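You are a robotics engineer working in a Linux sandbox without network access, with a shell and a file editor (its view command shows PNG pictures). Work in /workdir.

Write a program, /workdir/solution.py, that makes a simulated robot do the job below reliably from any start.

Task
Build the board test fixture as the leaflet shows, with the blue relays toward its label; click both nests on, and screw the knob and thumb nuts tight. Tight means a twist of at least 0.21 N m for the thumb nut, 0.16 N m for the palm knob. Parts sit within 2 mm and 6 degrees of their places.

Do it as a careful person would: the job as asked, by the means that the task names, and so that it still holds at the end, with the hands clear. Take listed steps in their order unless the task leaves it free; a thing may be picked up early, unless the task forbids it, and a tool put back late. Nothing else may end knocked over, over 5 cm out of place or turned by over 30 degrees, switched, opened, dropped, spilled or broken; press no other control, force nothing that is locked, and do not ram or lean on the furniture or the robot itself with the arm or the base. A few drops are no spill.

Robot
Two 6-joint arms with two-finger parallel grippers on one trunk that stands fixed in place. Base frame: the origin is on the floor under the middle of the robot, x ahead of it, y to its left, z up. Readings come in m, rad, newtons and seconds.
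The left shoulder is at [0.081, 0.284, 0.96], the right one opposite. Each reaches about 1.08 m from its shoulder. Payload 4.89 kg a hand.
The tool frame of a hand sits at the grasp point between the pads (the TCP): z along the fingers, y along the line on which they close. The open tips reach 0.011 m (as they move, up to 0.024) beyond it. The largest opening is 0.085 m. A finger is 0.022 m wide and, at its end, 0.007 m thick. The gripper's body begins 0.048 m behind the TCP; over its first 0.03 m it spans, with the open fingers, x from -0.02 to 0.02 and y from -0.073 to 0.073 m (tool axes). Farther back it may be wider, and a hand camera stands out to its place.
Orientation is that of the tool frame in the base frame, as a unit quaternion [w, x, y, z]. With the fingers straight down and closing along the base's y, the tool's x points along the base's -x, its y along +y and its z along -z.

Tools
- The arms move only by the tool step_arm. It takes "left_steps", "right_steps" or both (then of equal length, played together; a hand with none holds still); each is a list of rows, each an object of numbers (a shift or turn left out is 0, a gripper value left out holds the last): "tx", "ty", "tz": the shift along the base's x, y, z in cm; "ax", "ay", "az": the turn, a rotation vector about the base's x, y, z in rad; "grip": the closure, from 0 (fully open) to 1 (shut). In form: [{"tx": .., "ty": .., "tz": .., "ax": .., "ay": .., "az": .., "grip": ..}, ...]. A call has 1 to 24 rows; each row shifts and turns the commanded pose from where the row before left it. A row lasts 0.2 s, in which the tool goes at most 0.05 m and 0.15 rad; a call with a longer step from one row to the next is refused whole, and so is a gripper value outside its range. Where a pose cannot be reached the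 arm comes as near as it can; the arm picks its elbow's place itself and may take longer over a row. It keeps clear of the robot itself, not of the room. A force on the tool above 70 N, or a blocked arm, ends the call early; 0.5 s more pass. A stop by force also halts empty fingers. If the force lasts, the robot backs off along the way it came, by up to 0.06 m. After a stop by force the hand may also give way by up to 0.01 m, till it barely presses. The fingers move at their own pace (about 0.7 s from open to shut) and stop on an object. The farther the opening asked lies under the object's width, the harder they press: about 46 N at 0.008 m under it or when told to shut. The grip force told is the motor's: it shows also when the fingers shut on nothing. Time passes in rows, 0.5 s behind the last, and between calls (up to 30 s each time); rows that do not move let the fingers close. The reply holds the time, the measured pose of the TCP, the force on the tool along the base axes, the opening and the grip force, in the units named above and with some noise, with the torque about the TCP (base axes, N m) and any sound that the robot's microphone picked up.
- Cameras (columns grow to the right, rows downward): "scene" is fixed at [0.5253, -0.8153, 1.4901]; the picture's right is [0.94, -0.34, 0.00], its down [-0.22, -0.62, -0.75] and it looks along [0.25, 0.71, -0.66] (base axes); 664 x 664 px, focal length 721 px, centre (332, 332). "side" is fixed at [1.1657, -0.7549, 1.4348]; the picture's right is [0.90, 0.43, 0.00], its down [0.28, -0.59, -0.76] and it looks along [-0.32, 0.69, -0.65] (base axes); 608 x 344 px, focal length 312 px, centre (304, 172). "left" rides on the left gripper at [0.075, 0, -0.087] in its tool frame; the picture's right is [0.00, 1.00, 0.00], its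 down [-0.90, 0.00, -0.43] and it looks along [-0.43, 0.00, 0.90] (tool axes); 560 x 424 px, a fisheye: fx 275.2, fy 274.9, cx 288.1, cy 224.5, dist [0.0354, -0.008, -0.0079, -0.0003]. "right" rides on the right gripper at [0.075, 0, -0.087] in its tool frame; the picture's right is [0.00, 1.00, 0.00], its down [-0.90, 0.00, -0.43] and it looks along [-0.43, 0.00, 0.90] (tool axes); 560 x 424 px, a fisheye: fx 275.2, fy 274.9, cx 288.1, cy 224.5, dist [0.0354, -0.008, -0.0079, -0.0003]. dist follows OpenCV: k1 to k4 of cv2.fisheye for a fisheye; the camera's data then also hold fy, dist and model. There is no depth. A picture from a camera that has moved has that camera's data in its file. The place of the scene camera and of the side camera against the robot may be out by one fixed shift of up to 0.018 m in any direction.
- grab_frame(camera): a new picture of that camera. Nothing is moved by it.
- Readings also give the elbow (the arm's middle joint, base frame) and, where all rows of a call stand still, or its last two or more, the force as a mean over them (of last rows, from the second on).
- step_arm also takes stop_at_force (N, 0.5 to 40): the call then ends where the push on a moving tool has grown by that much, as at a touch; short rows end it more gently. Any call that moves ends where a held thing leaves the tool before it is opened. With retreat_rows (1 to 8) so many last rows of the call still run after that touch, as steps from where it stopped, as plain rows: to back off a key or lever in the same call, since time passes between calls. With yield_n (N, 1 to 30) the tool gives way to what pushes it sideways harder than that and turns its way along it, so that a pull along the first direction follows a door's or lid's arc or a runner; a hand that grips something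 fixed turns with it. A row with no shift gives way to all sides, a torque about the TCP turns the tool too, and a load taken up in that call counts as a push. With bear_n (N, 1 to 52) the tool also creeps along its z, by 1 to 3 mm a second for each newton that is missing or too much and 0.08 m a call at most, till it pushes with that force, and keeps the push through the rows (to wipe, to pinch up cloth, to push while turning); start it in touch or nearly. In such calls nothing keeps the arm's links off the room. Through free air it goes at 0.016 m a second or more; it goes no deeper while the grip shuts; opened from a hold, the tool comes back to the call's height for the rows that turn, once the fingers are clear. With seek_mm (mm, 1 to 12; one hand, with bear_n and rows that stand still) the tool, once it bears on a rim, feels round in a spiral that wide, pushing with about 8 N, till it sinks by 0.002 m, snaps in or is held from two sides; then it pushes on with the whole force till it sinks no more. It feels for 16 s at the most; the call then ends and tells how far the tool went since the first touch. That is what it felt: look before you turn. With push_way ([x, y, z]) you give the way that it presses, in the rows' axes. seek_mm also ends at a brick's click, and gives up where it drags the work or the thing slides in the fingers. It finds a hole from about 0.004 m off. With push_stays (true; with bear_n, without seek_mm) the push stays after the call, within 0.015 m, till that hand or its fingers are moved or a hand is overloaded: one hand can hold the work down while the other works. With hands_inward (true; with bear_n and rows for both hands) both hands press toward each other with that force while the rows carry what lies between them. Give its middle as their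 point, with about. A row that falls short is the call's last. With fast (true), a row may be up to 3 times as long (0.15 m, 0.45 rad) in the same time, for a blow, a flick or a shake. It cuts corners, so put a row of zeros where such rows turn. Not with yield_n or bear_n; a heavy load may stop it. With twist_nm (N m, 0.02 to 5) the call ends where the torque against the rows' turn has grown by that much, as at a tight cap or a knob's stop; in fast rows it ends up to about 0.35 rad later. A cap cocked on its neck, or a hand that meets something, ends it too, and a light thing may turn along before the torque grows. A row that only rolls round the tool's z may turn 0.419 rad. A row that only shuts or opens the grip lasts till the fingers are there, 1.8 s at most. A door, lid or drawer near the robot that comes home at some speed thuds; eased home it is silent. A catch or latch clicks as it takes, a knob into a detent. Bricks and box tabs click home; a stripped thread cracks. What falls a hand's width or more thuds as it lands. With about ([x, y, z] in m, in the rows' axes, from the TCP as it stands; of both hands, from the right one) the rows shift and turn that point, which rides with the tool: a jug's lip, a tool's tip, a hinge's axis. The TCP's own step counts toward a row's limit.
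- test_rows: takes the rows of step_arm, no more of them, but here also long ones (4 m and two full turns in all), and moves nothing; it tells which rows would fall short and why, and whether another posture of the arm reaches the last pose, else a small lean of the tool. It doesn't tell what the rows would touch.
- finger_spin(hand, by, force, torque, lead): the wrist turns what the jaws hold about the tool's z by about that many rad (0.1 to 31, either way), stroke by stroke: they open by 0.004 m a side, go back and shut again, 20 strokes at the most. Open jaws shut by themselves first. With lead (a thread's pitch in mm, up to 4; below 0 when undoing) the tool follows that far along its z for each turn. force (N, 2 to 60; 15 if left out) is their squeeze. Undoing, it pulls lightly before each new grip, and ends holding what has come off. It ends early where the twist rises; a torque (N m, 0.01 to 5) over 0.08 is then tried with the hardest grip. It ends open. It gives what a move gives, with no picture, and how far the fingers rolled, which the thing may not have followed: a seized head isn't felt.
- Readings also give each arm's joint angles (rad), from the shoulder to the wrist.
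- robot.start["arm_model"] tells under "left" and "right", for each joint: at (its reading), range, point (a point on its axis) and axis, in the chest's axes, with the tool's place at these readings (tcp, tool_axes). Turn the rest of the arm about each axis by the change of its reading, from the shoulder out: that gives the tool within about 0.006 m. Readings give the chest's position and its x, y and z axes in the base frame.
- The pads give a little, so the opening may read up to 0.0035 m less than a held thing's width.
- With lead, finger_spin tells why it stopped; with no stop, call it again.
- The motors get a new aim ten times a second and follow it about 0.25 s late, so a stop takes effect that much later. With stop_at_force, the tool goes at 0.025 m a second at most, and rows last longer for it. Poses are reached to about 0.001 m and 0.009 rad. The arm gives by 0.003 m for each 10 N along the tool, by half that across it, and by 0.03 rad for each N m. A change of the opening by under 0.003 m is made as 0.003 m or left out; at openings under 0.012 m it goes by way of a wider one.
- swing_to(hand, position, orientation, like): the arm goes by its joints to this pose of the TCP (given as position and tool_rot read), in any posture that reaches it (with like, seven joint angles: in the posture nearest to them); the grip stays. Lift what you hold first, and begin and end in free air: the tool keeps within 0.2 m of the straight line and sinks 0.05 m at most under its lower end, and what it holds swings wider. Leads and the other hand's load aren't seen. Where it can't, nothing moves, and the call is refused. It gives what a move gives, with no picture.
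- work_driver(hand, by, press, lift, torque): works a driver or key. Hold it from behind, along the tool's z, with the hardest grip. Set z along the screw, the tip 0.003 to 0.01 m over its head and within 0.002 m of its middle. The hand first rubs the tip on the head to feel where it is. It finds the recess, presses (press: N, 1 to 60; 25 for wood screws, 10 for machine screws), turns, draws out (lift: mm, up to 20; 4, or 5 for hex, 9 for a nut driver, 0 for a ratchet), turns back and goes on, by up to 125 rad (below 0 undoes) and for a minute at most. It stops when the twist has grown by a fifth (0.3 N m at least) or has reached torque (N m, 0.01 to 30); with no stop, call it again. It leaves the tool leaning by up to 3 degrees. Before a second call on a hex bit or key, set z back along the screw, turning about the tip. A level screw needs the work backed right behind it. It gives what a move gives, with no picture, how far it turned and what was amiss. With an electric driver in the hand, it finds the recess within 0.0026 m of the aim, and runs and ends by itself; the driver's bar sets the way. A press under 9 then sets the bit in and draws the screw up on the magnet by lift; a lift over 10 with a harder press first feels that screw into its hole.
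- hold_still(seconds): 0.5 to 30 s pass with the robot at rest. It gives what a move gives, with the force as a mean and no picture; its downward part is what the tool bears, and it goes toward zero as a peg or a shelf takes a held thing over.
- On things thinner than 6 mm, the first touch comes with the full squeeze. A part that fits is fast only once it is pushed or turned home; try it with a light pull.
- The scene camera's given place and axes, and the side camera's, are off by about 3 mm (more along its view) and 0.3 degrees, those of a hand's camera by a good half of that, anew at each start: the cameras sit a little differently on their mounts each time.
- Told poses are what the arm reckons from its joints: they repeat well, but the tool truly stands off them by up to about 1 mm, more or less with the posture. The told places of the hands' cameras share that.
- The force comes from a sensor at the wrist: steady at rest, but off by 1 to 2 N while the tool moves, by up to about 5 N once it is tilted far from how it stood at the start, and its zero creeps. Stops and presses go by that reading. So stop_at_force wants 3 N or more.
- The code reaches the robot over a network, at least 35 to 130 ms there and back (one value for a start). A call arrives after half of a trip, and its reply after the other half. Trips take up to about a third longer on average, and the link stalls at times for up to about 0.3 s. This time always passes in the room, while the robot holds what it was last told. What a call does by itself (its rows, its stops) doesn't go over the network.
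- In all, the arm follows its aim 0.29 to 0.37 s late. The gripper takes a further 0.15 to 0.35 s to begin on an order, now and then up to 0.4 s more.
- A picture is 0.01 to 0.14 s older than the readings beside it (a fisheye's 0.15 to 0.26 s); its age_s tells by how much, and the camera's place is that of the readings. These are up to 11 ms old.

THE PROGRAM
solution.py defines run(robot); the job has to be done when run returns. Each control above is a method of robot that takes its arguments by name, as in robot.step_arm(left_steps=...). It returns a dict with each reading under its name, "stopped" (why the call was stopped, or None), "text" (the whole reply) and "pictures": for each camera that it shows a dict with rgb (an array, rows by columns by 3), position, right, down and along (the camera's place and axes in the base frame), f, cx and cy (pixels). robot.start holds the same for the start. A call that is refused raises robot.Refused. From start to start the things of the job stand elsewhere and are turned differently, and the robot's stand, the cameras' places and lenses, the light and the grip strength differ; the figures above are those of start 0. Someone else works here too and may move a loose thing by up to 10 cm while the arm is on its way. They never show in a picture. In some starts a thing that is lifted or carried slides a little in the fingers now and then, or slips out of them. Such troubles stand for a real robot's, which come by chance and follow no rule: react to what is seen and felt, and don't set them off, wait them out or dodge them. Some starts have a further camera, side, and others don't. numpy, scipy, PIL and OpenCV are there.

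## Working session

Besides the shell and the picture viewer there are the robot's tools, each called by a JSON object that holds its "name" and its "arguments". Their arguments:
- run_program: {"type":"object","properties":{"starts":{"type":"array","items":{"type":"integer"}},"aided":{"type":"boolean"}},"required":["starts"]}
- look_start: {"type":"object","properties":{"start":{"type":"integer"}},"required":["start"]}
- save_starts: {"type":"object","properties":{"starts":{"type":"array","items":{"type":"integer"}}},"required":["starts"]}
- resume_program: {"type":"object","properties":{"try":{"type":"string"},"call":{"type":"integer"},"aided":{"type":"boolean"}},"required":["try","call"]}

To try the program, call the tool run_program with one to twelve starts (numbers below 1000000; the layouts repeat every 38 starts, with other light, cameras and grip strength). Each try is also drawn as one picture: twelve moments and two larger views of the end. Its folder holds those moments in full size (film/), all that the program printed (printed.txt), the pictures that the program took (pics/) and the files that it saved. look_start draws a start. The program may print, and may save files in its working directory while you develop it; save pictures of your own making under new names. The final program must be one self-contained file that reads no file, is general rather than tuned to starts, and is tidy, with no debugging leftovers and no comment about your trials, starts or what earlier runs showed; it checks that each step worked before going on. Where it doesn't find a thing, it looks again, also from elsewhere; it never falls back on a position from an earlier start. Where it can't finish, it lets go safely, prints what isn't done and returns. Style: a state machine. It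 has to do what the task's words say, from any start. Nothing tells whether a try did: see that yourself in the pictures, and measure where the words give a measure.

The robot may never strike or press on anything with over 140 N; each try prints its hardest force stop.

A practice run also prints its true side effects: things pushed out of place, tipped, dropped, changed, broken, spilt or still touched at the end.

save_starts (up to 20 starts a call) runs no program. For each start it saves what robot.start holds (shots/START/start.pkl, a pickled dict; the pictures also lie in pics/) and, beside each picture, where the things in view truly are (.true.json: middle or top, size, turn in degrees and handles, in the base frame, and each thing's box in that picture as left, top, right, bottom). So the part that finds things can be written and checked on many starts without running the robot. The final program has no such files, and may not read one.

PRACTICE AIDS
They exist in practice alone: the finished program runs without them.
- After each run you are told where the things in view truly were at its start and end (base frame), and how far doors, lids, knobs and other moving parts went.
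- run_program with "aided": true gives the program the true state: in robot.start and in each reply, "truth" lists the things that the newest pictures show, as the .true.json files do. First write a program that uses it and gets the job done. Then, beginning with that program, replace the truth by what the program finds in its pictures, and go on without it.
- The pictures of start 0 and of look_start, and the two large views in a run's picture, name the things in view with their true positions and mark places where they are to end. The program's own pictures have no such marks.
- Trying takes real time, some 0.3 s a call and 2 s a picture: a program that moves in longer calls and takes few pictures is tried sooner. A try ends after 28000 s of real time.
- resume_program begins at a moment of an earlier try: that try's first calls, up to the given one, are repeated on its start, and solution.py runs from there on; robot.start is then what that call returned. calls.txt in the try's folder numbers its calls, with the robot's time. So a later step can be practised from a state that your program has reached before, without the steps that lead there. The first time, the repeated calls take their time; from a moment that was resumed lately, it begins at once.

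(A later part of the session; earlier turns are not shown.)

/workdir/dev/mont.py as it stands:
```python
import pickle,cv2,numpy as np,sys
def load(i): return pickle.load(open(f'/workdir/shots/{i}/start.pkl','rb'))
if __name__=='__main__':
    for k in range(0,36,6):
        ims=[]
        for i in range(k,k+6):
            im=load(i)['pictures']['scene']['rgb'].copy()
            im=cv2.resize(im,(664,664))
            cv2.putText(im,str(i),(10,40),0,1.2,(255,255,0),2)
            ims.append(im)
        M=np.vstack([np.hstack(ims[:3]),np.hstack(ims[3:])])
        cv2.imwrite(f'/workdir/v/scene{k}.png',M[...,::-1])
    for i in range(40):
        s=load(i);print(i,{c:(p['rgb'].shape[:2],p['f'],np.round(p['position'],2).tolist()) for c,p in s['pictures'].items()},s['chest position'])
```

View /workdir/v/a.png

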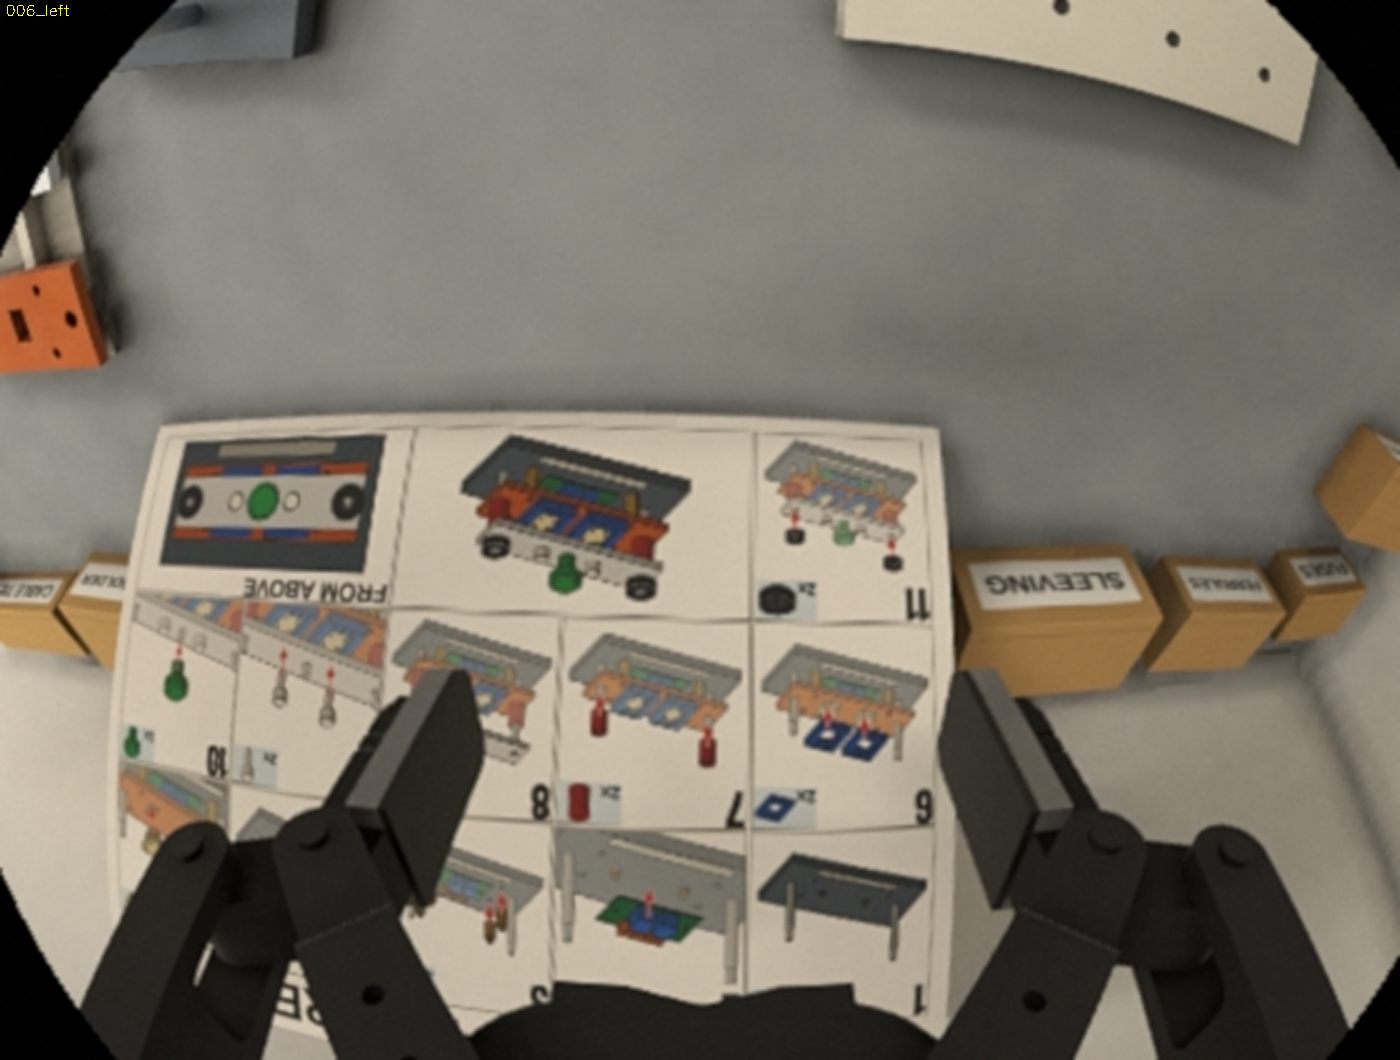

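View /workdir/v/b.png

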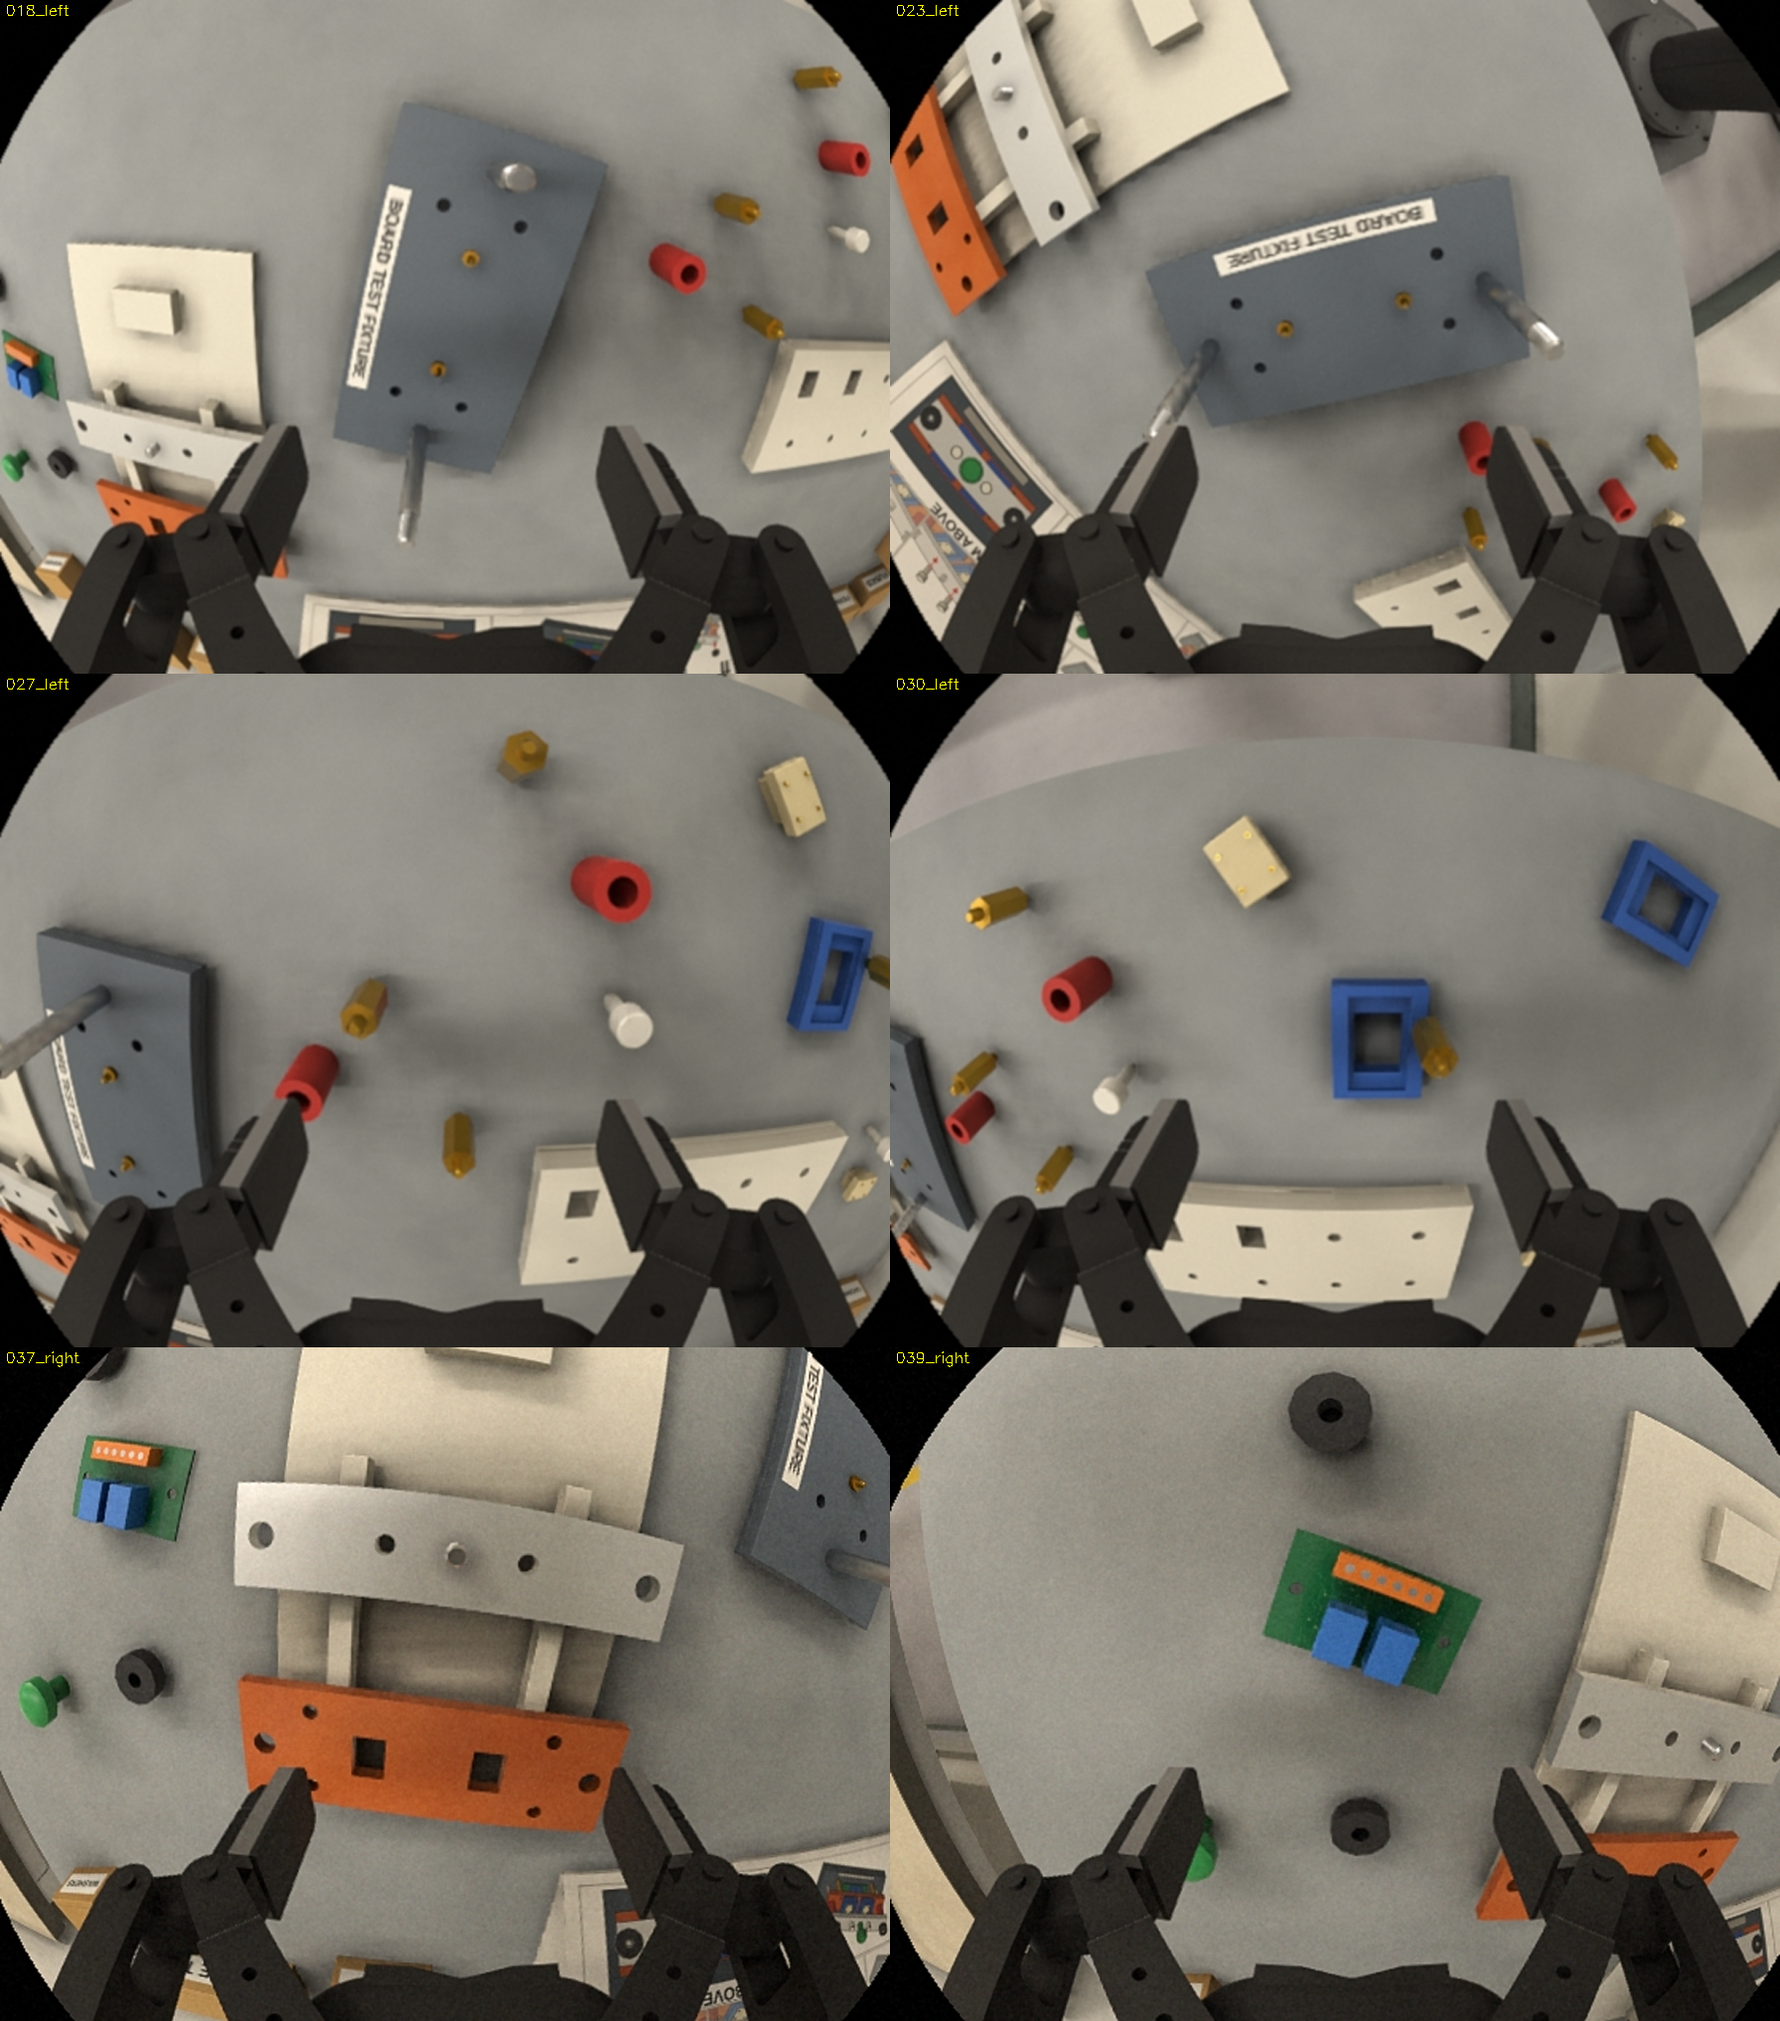

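```bash
cd /workdir; cat > dev/reach.py <<'E'
import json,numpy as np,sys,cv2
sys.path.insert(0,'dev')
from mont import load
np.set_printoptions(precision=4,suppress=True,linewidth=150)
s=load(0)
for h in('left','right'):
    m=s['arm_model'][h];P=np.array(m['point']);A=np.array(m['axis'])
    n=A[1];f=lambda v:v-n*(v@n)
    print(h,np.linalg.norm(f(P[3]-P[1])),np.linalg.norm(f(P[4]-P[3])),(P[5]-P[0])@n,np.linalg.norm(np.cross(P[6]-P[5],A[6])),(np.array(m['tcp'])-P[5])@A[6])
def truth(i):
    T={}
    for c in ['scene','left','right','side']:
        for t in json.load(open(f'shots/{i}/pics/000_{c}.true.json'))['things']: T[(t['name'],tuple(t['centre']))]=t
    return list(T.values())
SH=np.array([[.06,.42],[.06,-.42]])
ims=[]
for i in range(38):
    T=truth(i);b=T[0];a=np.radians(b['yaw']);u=np.array([np.cos(a),np.sin(a)])
    posts=[np.array(b['centre'][:2])+k*.073*u for k in(-1,1)]
    d=np.array([[np.linalg.norm(p-s) for p in posts] for s in SH]).max(1)
    dd=np.array([[np.linalg.norm(np.array(t['centre'][:2])-s) for s in SH] for t in T[1:]])
    print(i,'base L,R',d.round(2),'parts best',np.sort(dd.min(1))[-4:].round(2),'nearest',dd.min().round(2),'by best hand for base',np.sort(dd[:,d.argmin()])[-6:].round(2))
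    p=load(i)['pictures']['scene']
    X,Y=np.meshgrid(np.arange(1.4,0.2,-.005),np.arange(.8,-1.0,-.005),indexing='ij')
    Q=np.stack([X,Y,X*0+.74],-1)-p['position'];z=Q@p['along']
    im=cv2.remap(p['rgb'],(p['cx']+p['f']*(Q@p['right'])/z).astype('f4'),(p['cy']+p['f']*(Q@p['down'])/z).astype('f4'),1)
    for s in SH: cv2.circle(im,(int((.8-s[1])/.005),int((1.4-s[0])/.005)),int(.92/.005),(255,0,255),1)
    cv2.putText(im,str(i),(5,20),0,.7,(255,255,0),2);ims.append(im)
ims+=[im*0]*2
cv2.imwrite('v/a.png',np.vstack([np.hstack(ims[k:k+5]) for k in range(0,40,5)])[...,::-1])
E
python3 dev/reach.py
```

```text
left 0.42496758338495266 0.39198849319156176 -0.13400083999999995 0.09999608387560784 -0.24209692
right 0.42504128206599506 0.3919755020084778 0.13396491999999996 0.09998642176888019 0.24203832000000003
0 base L,R [0.94 0.87] parts best [0.81 0.83 0.86 0.91] nearest 0.59 by best hand for base [0.91 0.91 0.98 0.99 1.13 1.17]
1 base L,R [0.8  0.77] parts best [0.88 0.88 0.9  0.91] nearest 0.52 by best hand for base [0.97 0.98 1.01 1.03 1.12 1.14]
2 base L,R [0.88 0.83] parts best [0.81 0.82 0.88 0.9 ] nearest 0.49 by best hand for base [0.9  0.9  0.95 1.   1.09 1.1 ]
3 base L,R [0.78 0.62] parts best [0.72 0.8  0.82 0.86] nearest 0.48 by best hand for base [0.82 0.82 0.84 0.86 0.9  1.05]
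4 base L,R [0.93 0.91] parts best [0.84 0.92 0.94 0.97] nearest 0.64 by best hand for base [0.97 0.99 1.   1.04 1.13 1.16]
5 base L,R [0.88 0.81] parts best [0.84 0.94 0.95 0.96] nearest 0.57 by best hand for base [0.96 0.96 0.97 0.97 1.03 1.1 ]
6 base L,R [0.96 0.85] parts best [0.66 0.77 0.77 0.8 ] nearest 0.49 by best hand for base [0.88 0.94 0.96 1.   1.02 1.04]
7 base L,R [0.99 0.86] parts best [0.8  0.81 0.86 0.94] nearest 0.56 by best hand for base [0.87 0.96 0.96 1.01 1.08 1.1 ]
8 base L,R [0.73 0.81] parts best [0.83 0.86 0.88 0.88] nearest 0.5 by best hand for base [0.86 0.87 0.88 0.88 0.99 1.02]
9 base L,R [0.89 0.75] parts best [0.83 0.89 0.91 0.95] nearest 0.51 by best hand for base [0.91 0.94 0.99 1.   1.06 1.14]
10 base L,R [0.65 0.71] parts best [0.76 0.76 0.8  0.84] nearest 0.45 by best hand for base [0.8  0.82 0.84 0.84 0.91 0.98]
11 base L,R [0.88 0.95] parts best [0.83 0.86 0.87 0.89] nearest 0.56 by best hand for base [0.83 0.87 0.93 0.97 1.03 1.09]
12 base L,R [0.82 0.85] parts best [0.79 0.8  0.8  0.88] nearest 0.49 by best hand for base [0.8  0.8  0.88 0.99 1.02 1.07]
13 base L,R [0.82 0.74] parts best [0.75 0.82 0.85 0.85] nearest 0.45 by best hand for base [0.83 0.85 0.86 0.92 0.92 0.99]
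14 base L,R [0.82 0.73] parts best [0.66 0.71 0.72 0.74] nearest 0.31 by best hand for base [0.81 0.82 0.87 0.87 0.91 0.96]
15 base L,R [0.82 0.91] parts best [0.94 0.95 0.97 1.05] nearest 0.62 by best hand for base [0.95 0.97 1.04 1.06 1.08 1.11]
16 base L,R [0.84 0.72] parts best [0.81 0.82 0.88 0.91] nearest 0.54 by best hand for base [0.87 0.89 0.9  0.96 0.98 0.99]
17 base L,R [0.75 0.68] parts best [0.59 0.63 0.65 0.73] nearest 0.34 by best hand for base [0.75 0.78 0.79 0.81 0.91 0.97]
18 base L,R [0.92 0.87] parts best [0.84 0.87 0.88 0.91] nearest 0.55 by best hand for base [0.93 1.03 1.05 1.14 1.18 1.19]
19 base L,R [0.83 0.83] parts best [0.76 0.8  0.85 0.86] nearest 0.45 by best hand for base [0.93 0.94 0.95 0.97 0.99 1.04]
20 base L,R [1.02 0.6 ] parts best [0.88 0.92 0.94 0.95] nearest 0.35 by best hand for base [0.83 0.83 0.88 0.92 0.94 0.95]
21 base L,R [0.98 0.64] parts best [0.91 0.97 0.98 0.99] nearest 0.36 by best hand for base [0.8  0.86 0.91 0.97 0.98 0.99]
22 base L,R [0.96 0.86] parts best [0.75 0.8  0.81 0.85] nearest 0.47 by best hand for base [0.9  0.95 0.95 0.99 0.99 1.07]
23 base L,R [0.95 0.58] parts best [0.9  0.94 1.   1.02] nearest 0.37 by best hand for base [0.85 0.89 0.9  0.94 1.02 1.03]
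24 base L,R [0.77 0.87] parts best [0.89 0.91 0.91 0.98] nearest 0.6 by best hand for base [0.91 0.91 0.97 0.98 1.04 1.16]
25 base L,R [0.98 0.93] parts best [0.93 0.95 0.96 1.01] nearest 0.64 by best hand for base [0.97 0.98 0.98 1.02 1.02 1.11]
26 base L,R [0.9  0.77] parts best [0.69 0.72 0.81 0.83] nearest 0.48 by best hand for base [0.83 0.91 1.   1.01 1.01 1.03]
27 base L,R [0.79 0.73] parts best [0.71 0.74 0.82 0.82] nearest 0.47 by best hand for base [0.83 0.87 0.95 0.95 1.02 1.05]
28 base L,R [0.91 0.88] parts best [0.82 0.82 0.88 0.94] nearest 0.56 by best hand for base [0.94 0.99 1.05 1.06 1.09 1.15]
29 base L,R [0.86 0.86] parts best [0.91 0.91 0.95 0.96] nearest 0.6 by best hand for base [1.03 1.08 1.11 1.12 1.17 1.18]
30 base L,R [0.77 0.73] parts best [0.78 0.8  0.84 0.88] nearest 0.5 by best hand for base [0.85 0.85 0.96 1.01 1.07 1.19]
31 base L,R [1.   0.87] parts best [0.81 0.87 0.91 0.95] nearest 0.56 by best hand for base [0.9  0.91 0.94 1.   1.02 1.09]
32 base L,R [0.8  0.86] parts best [0.85 0.85 0.87 0.88] nearest 0.49 by best hand for base [0.85 0.85 0.88 0.88 0.9  0.94]
33 base L,R [0.76 0.73] parts best [0.71 0.75 0.77 0.83] nearest 0.5 by best hand for base [0.84 0.95 0.96 0.98 1.   1.05]
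34 base L,R [0.92 0.84] parts best [0.83 0.86 0.92 0.99] nearest 0.58 by best hand for base [0.93 1.   1.   1.01 1.13 1.18]
35 base L,R [0.93 0.99] parts best [0.8  0.82 0.86 0.98] nearest 0.57 by best hand for base [0.82 0.83 0.97 0.98 1.01 1.15]
36 base L,R [0.91 0.84] parts best [0.9  0.91 0.97 0.97] nearest 0.62 by best hand for base [0.91 0.94 0.97 1.   1.01 1.21]
37 base L,R [0.62 0.63] parts best [0.72 0.75 0.76 0.76] nearest 0.47 by best hand for base [0.76 0.81 0.85 0.86 0.9  1.06]
```

View /workdir/v/a.png

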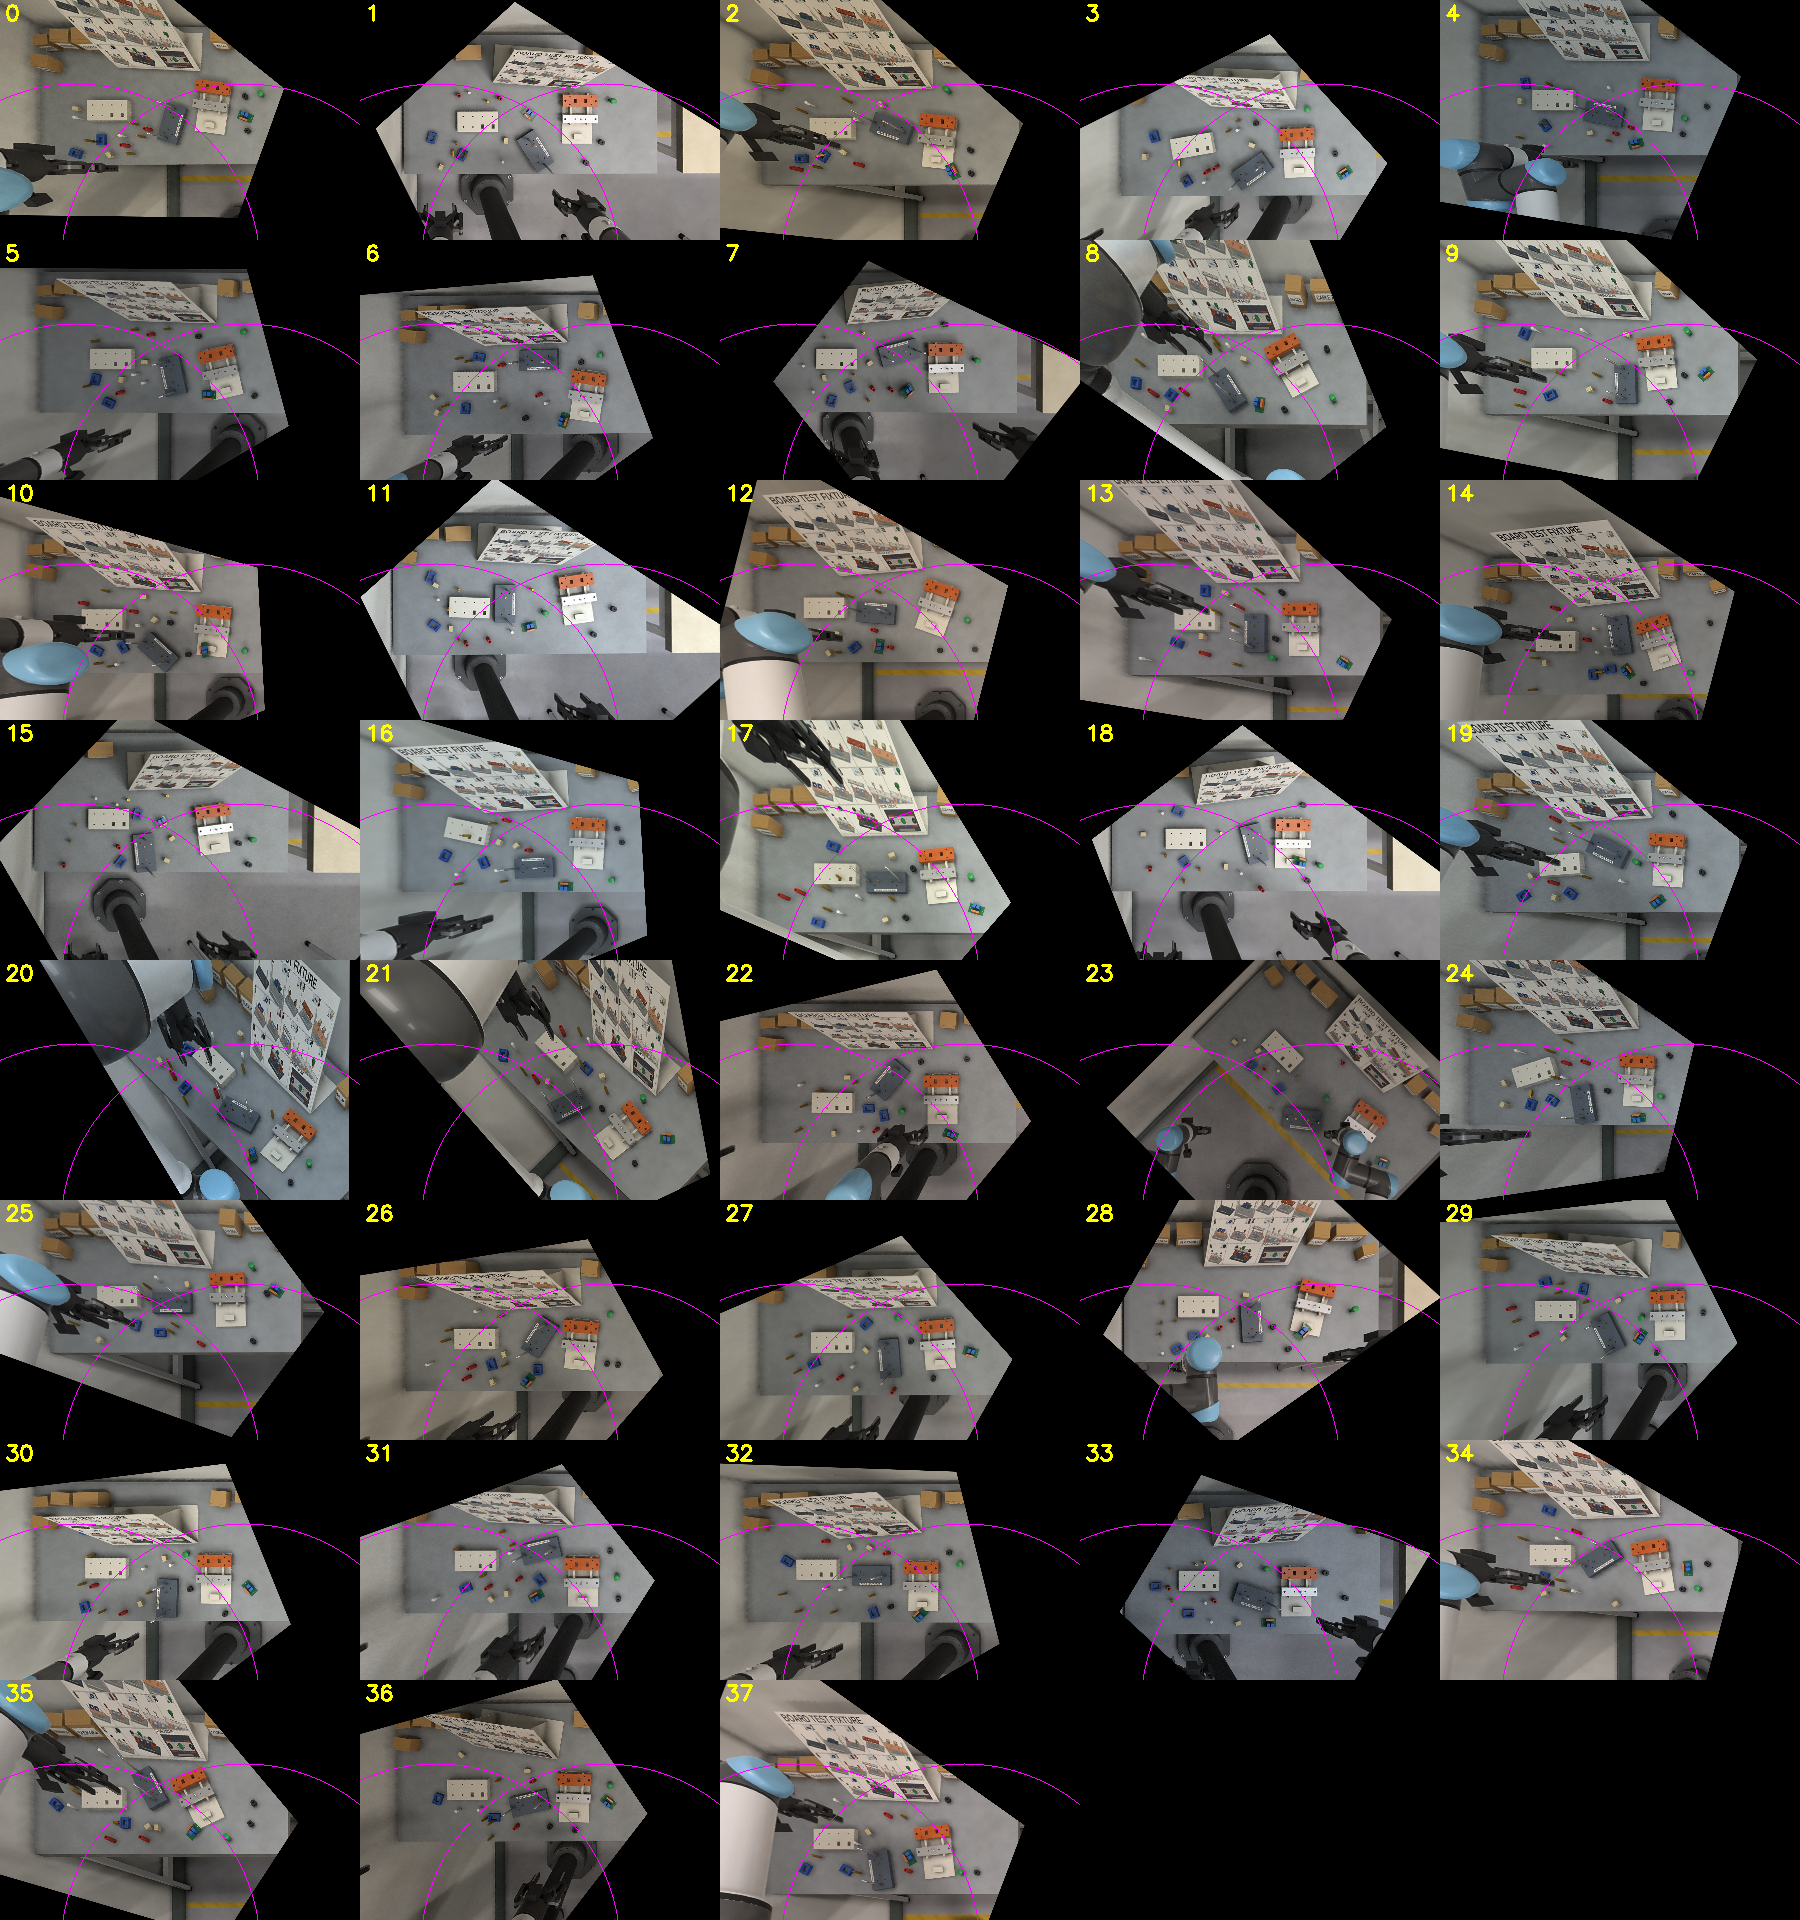

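```bash
cd /workdir; cat > dev/camq.py <<'E'
import sys;sys.path.insert(0,'dev')
from mont import *
out=[]
for i in range(40):
    s=load(i);o=[]
    for h in('left','right'):
        im=s['pictures'][h]['rgb'].astype('f4');g=im.mean(2)
        gx=np.abs(np.diff(g[285:330,170:215],axis=1)).max(1)/np.ptp(g[285:330,170:215],axis=1)
        n=np.median(np.abs(g-cv2.GaussianBlur(g,(0,0),2))[60:160,200:350])*1.48
        o.append('%.2f/%.1f/%s'%(np.median(gx),n,np.median(im[200:260,150:420].reshape(-1,3),0).astype(int)))
    out.append(f'{i} '+' '.join(o))
for a,b in zip(out[:20],out[20:]): print(a,' | ',b)
E
python3 dev/camq.py
cat > dev/ex.py <<'E'
import numpy as np, time, os, pickle
from scipy.spatial.transform import Rotation as Rot
def R_of(q): return Rot.from_quat([q[1],q[2],q[3],q[0]]).as_matrix()
DOWN=np.diag([-1.,1,-1])
def rz(a): return Rot.from_rotvec([0,0,np.radians(a)]).as_matrix()
def ry(a): return Rot.from_rotvec([0,np.radians(a),0]).as_matrix()
class Ex:
    def __init__(s,robot): s.robot=robot;s.r=robot.start;s.pics=[]
    def p(s,h): return np.array(s.r[h+'_position'])
    def rows(s,h,rows,**k):
        s.r=s.robot.step_arm(**{h+'_steps':rows},**k);return s.r
    def go(s,h,p,R,grip=None,**k):
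        r=s.r;p0=np.array(r[h+'_position']);R0=R_of(r[h+'_tool_rot'])
        d=np.array(p)-p0;w=Rot.from_matrix(R@R0.T).as_rotvec()
        n=int(max(np.linalg.norm(d)/0.045,np.linalg.norm(w)/0.145))+1
        row=dict(tx=d[0]*100/n,ty=d[1]*100/n,tz=d[2]*100/n,ax=w[0]/n,ay=w[1]/n,az=w[2]/n)
        if grip is not None: row['grip']=grip
        r=s.rows(h,[row]*n+[{}],**k)
        e=(np.array(r[h+'_position'])-p)*1000
        if r['stopped'] or abs(e).max()>2: print('go',n,r['time'],r['stopped'],np.round(e,1))
    def pic(s,h,tag=''):
        r=s.robot.grab_frame(camera=h);p=r['pictures'][h]
        s.pics.append(dict(hand=h,tag=tag,pic=p,read={k:v for k,v in s.r.items() if k not in('text','pictures','truth')}))
        return p
    def save(s): pickle.dump(s.pics,open('pics.pkl','wb'))
E
```

```text
0 0.39/0.9/[131 130 122] 0.52/2.3/[172 167 154]  |  20 0.52/0.7/[96 97 97] 0.57/1.5/[74 78 79]
1 0.36/1.1/[136 139 139] 0.39/2.1/[148 146 143]  |  21 0.48/0.9/[108 108 103] 0.54/0.8/[82 91 92]
2 0.48/0.9/[115 115 108] 0.46/1.7/[130 125 114]  |  22 0.43/1.4/[173 172 169] 0.43/1.4/[128 100  94]
3 0.44/1.5/[126 128 126] 0.38/0.9/[155 158 151]  |  23 0.33/0.9/[66 64 62] 0.47/2.7/[99 87 83]
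4 0.29/2.4/[115 125 133] 0.38/0.8/[122 129 134]  |  24 0.37/1.8/[ 95 104 111] 0.35/2.1/[124 130 133]
5 0.40/0.8/[102 102 102] 0.48/1.1/[108 106 106]  |  25 0.33/1.9/[120 125 127] 0.52/1.0/[131 136 140]
6 0.48/1.1/[127 127 129] 0.42/2.4/[126 127 131]  |  26 0.38/1.1/[129 127 123] 0.52/1.3/[124 122 114]
7 0.51/1.2/[114 114 112] 0.42/0.9/[136 137 134]  |  27 0.35/0.9/[107 106 101] 0.35/1.3/[113 112 106]
8 0.42/2.3/[117 120 122] 0.50/1.7/[153 152 150]  |  28 0.40/1.7/[108 110 112] 0.42/1.7/[129 137 143]
9 0.34/1.8/[158 147 144] 0.46/1.9/[155 154 150]  |  29 0.44/1.0/[108 119 124] 0.31/1.2/[109 119 126]
10 0.31/2.4/[110 110 108] 0.30/2.0/[126 122 120]  |  30 0.34/1.3/[146 147 143] 0.42/2.0/[134 132 127]
11 0.54/1.5/[114 119 121] 0.47/1.9/[168 177 183]  |  31 0.44/1.8/[117 123 125] 0.38/1.4/[125 110 110]
12 0.56/1.3/[134 132 123] 0.34/2.4/[145 143 134]  |  32 0.41/1.7/[129 135 136] 0.52/1.4/[121 118 114]
13 0.48/1.1/[134 141 146] 0.40/1.7/[106 107 106]  |  33 0.45/2.0/[108 107 111] 0.39/1.5/[131 125 130]
14 0.44/2.6/[124 124 121] 0.31/1.7/[127 111 108]  |  34 0.29/1.2/[136 144 149] 0.49/1.3/[176 174 174]
15 0.42/1.3/[112 112 114] 0.39/2.3/[140 145 145]  |  35 0.49/1.0/[124 128 129] 0.31/1.0/[138 143 145]
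16 0.33/1.1/[143 153 162] 0.37/2.4/[152 160 162]  |  36 0.35/2.3/[109 106 102] 0.41/1.6/[127 128 126]
17 0.39/0.8/[126 123 116] 0.30/2.2/[131 130 127]  |  37 0.33/1.3/[123 120 116] 0.52/2.7/[134 124 117]
18 0.41/0.9/[120 120 120] 0.40/2.4/[149 155 159]  |  38 0.35/2.1/[117 120 122] 0.51/1.3/[115 120 120]
19 0.33/2.2/[ 99 106 111] 0.46/2.2/[130 138 141]  |  39 0.38/0.9/[113 118 117] 0.50/1.6/[120 126 126]
```

```bash
cd /workdir; cat > solution.py <<'E'
import sys;sys.path.insert(0,'/workdir/dev')
from ex import *
def run(robot):
    e=Ex(robot);T=robot.start['truth']
    p=robot.start['pictures']['scene'];d=p['along']+p['right']*(234-332)/p['f']+p['down']*(258-332)/p['f']
    knob=p['position']+d*(0.765-p['position'][2])/d[2]
    T.append(dict(name='knob',centre=list(knob),foot_top_z=[.74,.78]))
    def around(h,t,angs=(-50,0,50),ztip=None):
        c=np.array(t['centre']);top=t['foot_top_z'][1]
        e.go(h,[*e.p(h)[:2],0.88],DOWN)
        e.go(h,[c[0],c[1],0.88],DOWN)
        z=ztip or max(top+0.018,0.80)
        for a in angs:
            f=rz(a)@[1,0,0]
            e.go(h,[*(c+f*(0.06 if a==0 else 0.0))[:2],z],rz(a)@ry(0 if a==0 else -20)@DOWN);e.pic(h,t['name'])
    seen=set()
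    for t in sorted(T,key=lambda t:t['centre'][0]):
        if t['name'] in('brass pillar','probe block','spring sleeve','presser pin','board nest') and t['name'] not in seen and np.linalg.norm(np.array(t['centre'])-T[0]['centre'])>0.15:
            seen.add(t['name']);around('left',t);print(t)
    around('left',T[0],(-90,-45,0,45,90),0.865)
    e.go('left',[0.6,0.4,0.95],DOWN)
    for t in T:
        if t['name'] in('knob','thumb nut','relay board','press plate','probe plate'): around('right',t);print(t)
    e.go('right',[0.65,-0.5,0.88],DOWN)
    e.go('right',[0.65,-0.5,0.80],DOWN)
    for d in (0,0,0.03,0.03,0.03,0.1,0.1,-0.03,-0.03,-0.1,-0.1,0,0.5,0,-0.5,0):
        r=e.rows('right',[dict(tx=d,ty=d)]);print(d,r['time'],r['right_position'],r['right_tool_rot'],r['right_wrist_force'])
    for g in (0,0.25,0.5,0.75,0.9,1):
        r=e.rows('right',[dict(grip=g)]);t=r['time'];e.pic('right','grip')
        r=e.rows('right',[dict(tz=-0.5)]*14,stop_at_force=4)
        print(g,t,r['time'],r['stopped'],r['right_gripper_width'],r['right_position'],r['right_wrist_force'])
        e.go('right',[0.65,-0.5,0.775],DOWN)
    print(r['text'][:200],r['text'][-400:])
    e.save()
E
```

```text
(no output)
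```

{"name": "run_program", "arguments": {"starts": [11], "aided": true}}

```text
start 11: the program ran to its end; ended at 179 s after 135 calls; force stops 0; side effects: none; picture: runs/004_start11/film.png
truly, at the start (base frame, m): fixture base middle [0.796, 0.081, 0.791], turned -1.0 degrees; relay board middle [0.676, -0.044, 0.748], turned 104.0 degrees; brass pillar middle [0.62, 0.313, 0.76], turned -102.0 degrees; brass pillar middle [0.868, -0.048, 0.76], turned 144.0 degrees; brass pillar middle [0.869, 0.314, 0.76], turned -43.0 degrees; brass pillar middle [0.774, 0.368, 0.76], turned -94.0 degrees; probe plate middle [0.909, -0.265, 0.764], turned -82.0 degrees; press plate middle [0.82, -0.278, 0.769], turned -82.0 degrees; probe block middle [0.89, 0.426, 0.749], turned -31.0 degrees; spring sleeve middle [0.601, 0.277, 0.755], turned 6.0 degrees; presser pin middle [0.823, 0.415, 0.756], turned 157.0 degrees; probe block middle [0.675, 0.352, 0.749], turned 80.0 degrees; spring sleeve middle [0.617, 0.165, 0.755], turned 175.0 degrees; presser pin middle [0.662, 0.055, 0.756], turned 80.0 degrees; board nest middle [0.928, 0.448, 0.745], turned -111.0 degrees; thumb nut middle [0.637, -0.362, 0.747], turned -70.0 degrees
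truly, at the end (base frame, m): fixture base middle [0.796, 0.081, 0.791], turned -1.0 degrees; relay board middle [0.676, -0.044, 0.748], turned 104.0 degrees; brass pillar middle [0.62, 0.313, 0.76], turned -102.0 degrees; brass pillar middle [0.868, -0.048, 0.76], turned 144.0 degrees; brass pillar middle [0.869, 0.314, 0.76], turned -43.0 degrees; brass pillar middle [0.774, 0.368, 0.76], turned -94.0 degrees; probe plate middle [0.909, -0.265, 0.764], turned -82.0 degrees; press plate middle [0.82, -0.278, 0.769], turned -82.0 degrees; probe block middle [0.89, 0.426, 0.749], turned -31.0 degrees; spring sleeve middle [0.601, 0.277, 0.755], turned 6.0 degrees; presser pin middle [0.823, 0.415, 0.756], turned 157.0 degrees; probe block middle [0.675, 0.352, 0.749], turned 80.0 degrees; spring sleeve middle [0.617, 0.165, 0.755], turned 175.0 degrees; presser pin middle [0.662, 0.055, 0.756], turned 80.0 degrees; board nest middle [0.928, 0.448, 0.745], turned -111.0 degrees; thumb nut middle [0.612, -0.458, 0.747], turned -58.0 degrees
0.001, -0.002, 1.0, -0.001] [-0.3, -0.4, 0.2]
-0.1 147.5 [0.65, -0.4994, 0.8002] [0.001, -0.002, 1.0, -0.001] [0.0, 0.0, 0.8]
0 148.5 [0.65, -0.4995, 0.8003] [0.001, -0.002, 1.0, -0.001] [-0.3, 0.1, 1.0]
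0.5 149.4 [0.6552, -0.4945, 0.8002] [0.001, -0.002, 1.0, -0.001] [-0.5, -0.8, 0.0]
0 150.3 [0.6552, -0.4947, 0.8004] [0.001, -0.002, 1.0, -0.001] [-0.5, -0.8, 0.4]
-0.5 151.3 [0.6504, -0.4992, 0.8003] [0.002, -0.002, 1.0, -0.001] [-0.3, -0.1, -0.1]
0 152.2 [0.6504, -0.4992, 0.8003] [0.001, -0.002, 1.0, -0.001] [-0.3, 0.1, 0.0]
0 153.2 156.3 stopped in row 12 (right hand): the force on the tool changed by as much as was asked; the commanded pose now lies on the row's line, as far along as the tool got 0.0852 [0.6508, -0.4997, 0.7502] [0.8, -0.6, 1.4]
0.25 158.8 160.6 stopped in row 6 (right hand): the force on the tool changed by as much as was asked; the commanded pose now lies on the row's line, as far along as the tool got 0.0644 [0.6499, -0.4997, 0.7573] [-0.5, -0.9, 2.2]
0.5 163.3 164.9 stopped in row 5 (right hand): the force on the tool changed by as much as was asked; the commanded pose now lies on the row's line, as far along as the tool got 0.0423 [0.6499, -0.5, 0.7615] [0.1, -0.3, 1.7]
0.75 167.6 169.2 stopped in row 5 (right hand): the force on the tool changed by as much as was asked; the commanded pose now lies on the row's line, as far along as the tool got 0.0213 [0.6497, -0.4999, 0.7636] [-0.7, -0.2, 1.7]
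0.9 171.9 173.5 stopped in row 5 (right hand): the force on the tool changed by as much as was asked; the commanded pose now lies on the row's line, as far along as the tool got 0.0083 [0.6499, -0.4999, 0.7637] [-0.4, -0.2, 0.7]
1 176.0 177.6 stopped in row 5 (right hand): the force on the tool changed by as much as was asked; the commanded pose now lies on the row's line, as far along as the tool got 0.0 [0.6501, -0.5005, 0.7635] [-0.1, -0.1, 1.5]
time: 177.6
left_position: [0.6, 0.4005, 0.9502]
left_tool_rot: [0.001, 0.0, 1.0, 0.003]
left_wrist_force: [-0.1, -0.4, 0.3]
left_wrist_torque: [0.05, -0.03, -0.01]
left_gripper_width: 0.0852
left_gra  1.573, -0.36]
right_elbow: [0.2841, -0.4971, 1.3129]
right joints allow a turn about the tool's z of: [3.316, -2.618]
chest position: [0.0001, -0.0003, 0.96]
chest axes: [[1.0, 0.0, 0.0], [0.0, 1.0, 0.0], [0.0, 0.0, 1.0]]
stops so far: 1
stopped in row 5 (right hand): the force on the tool changed by as much as was asked; the commanded pose now lies on the row's line, as far along as the tool got
```

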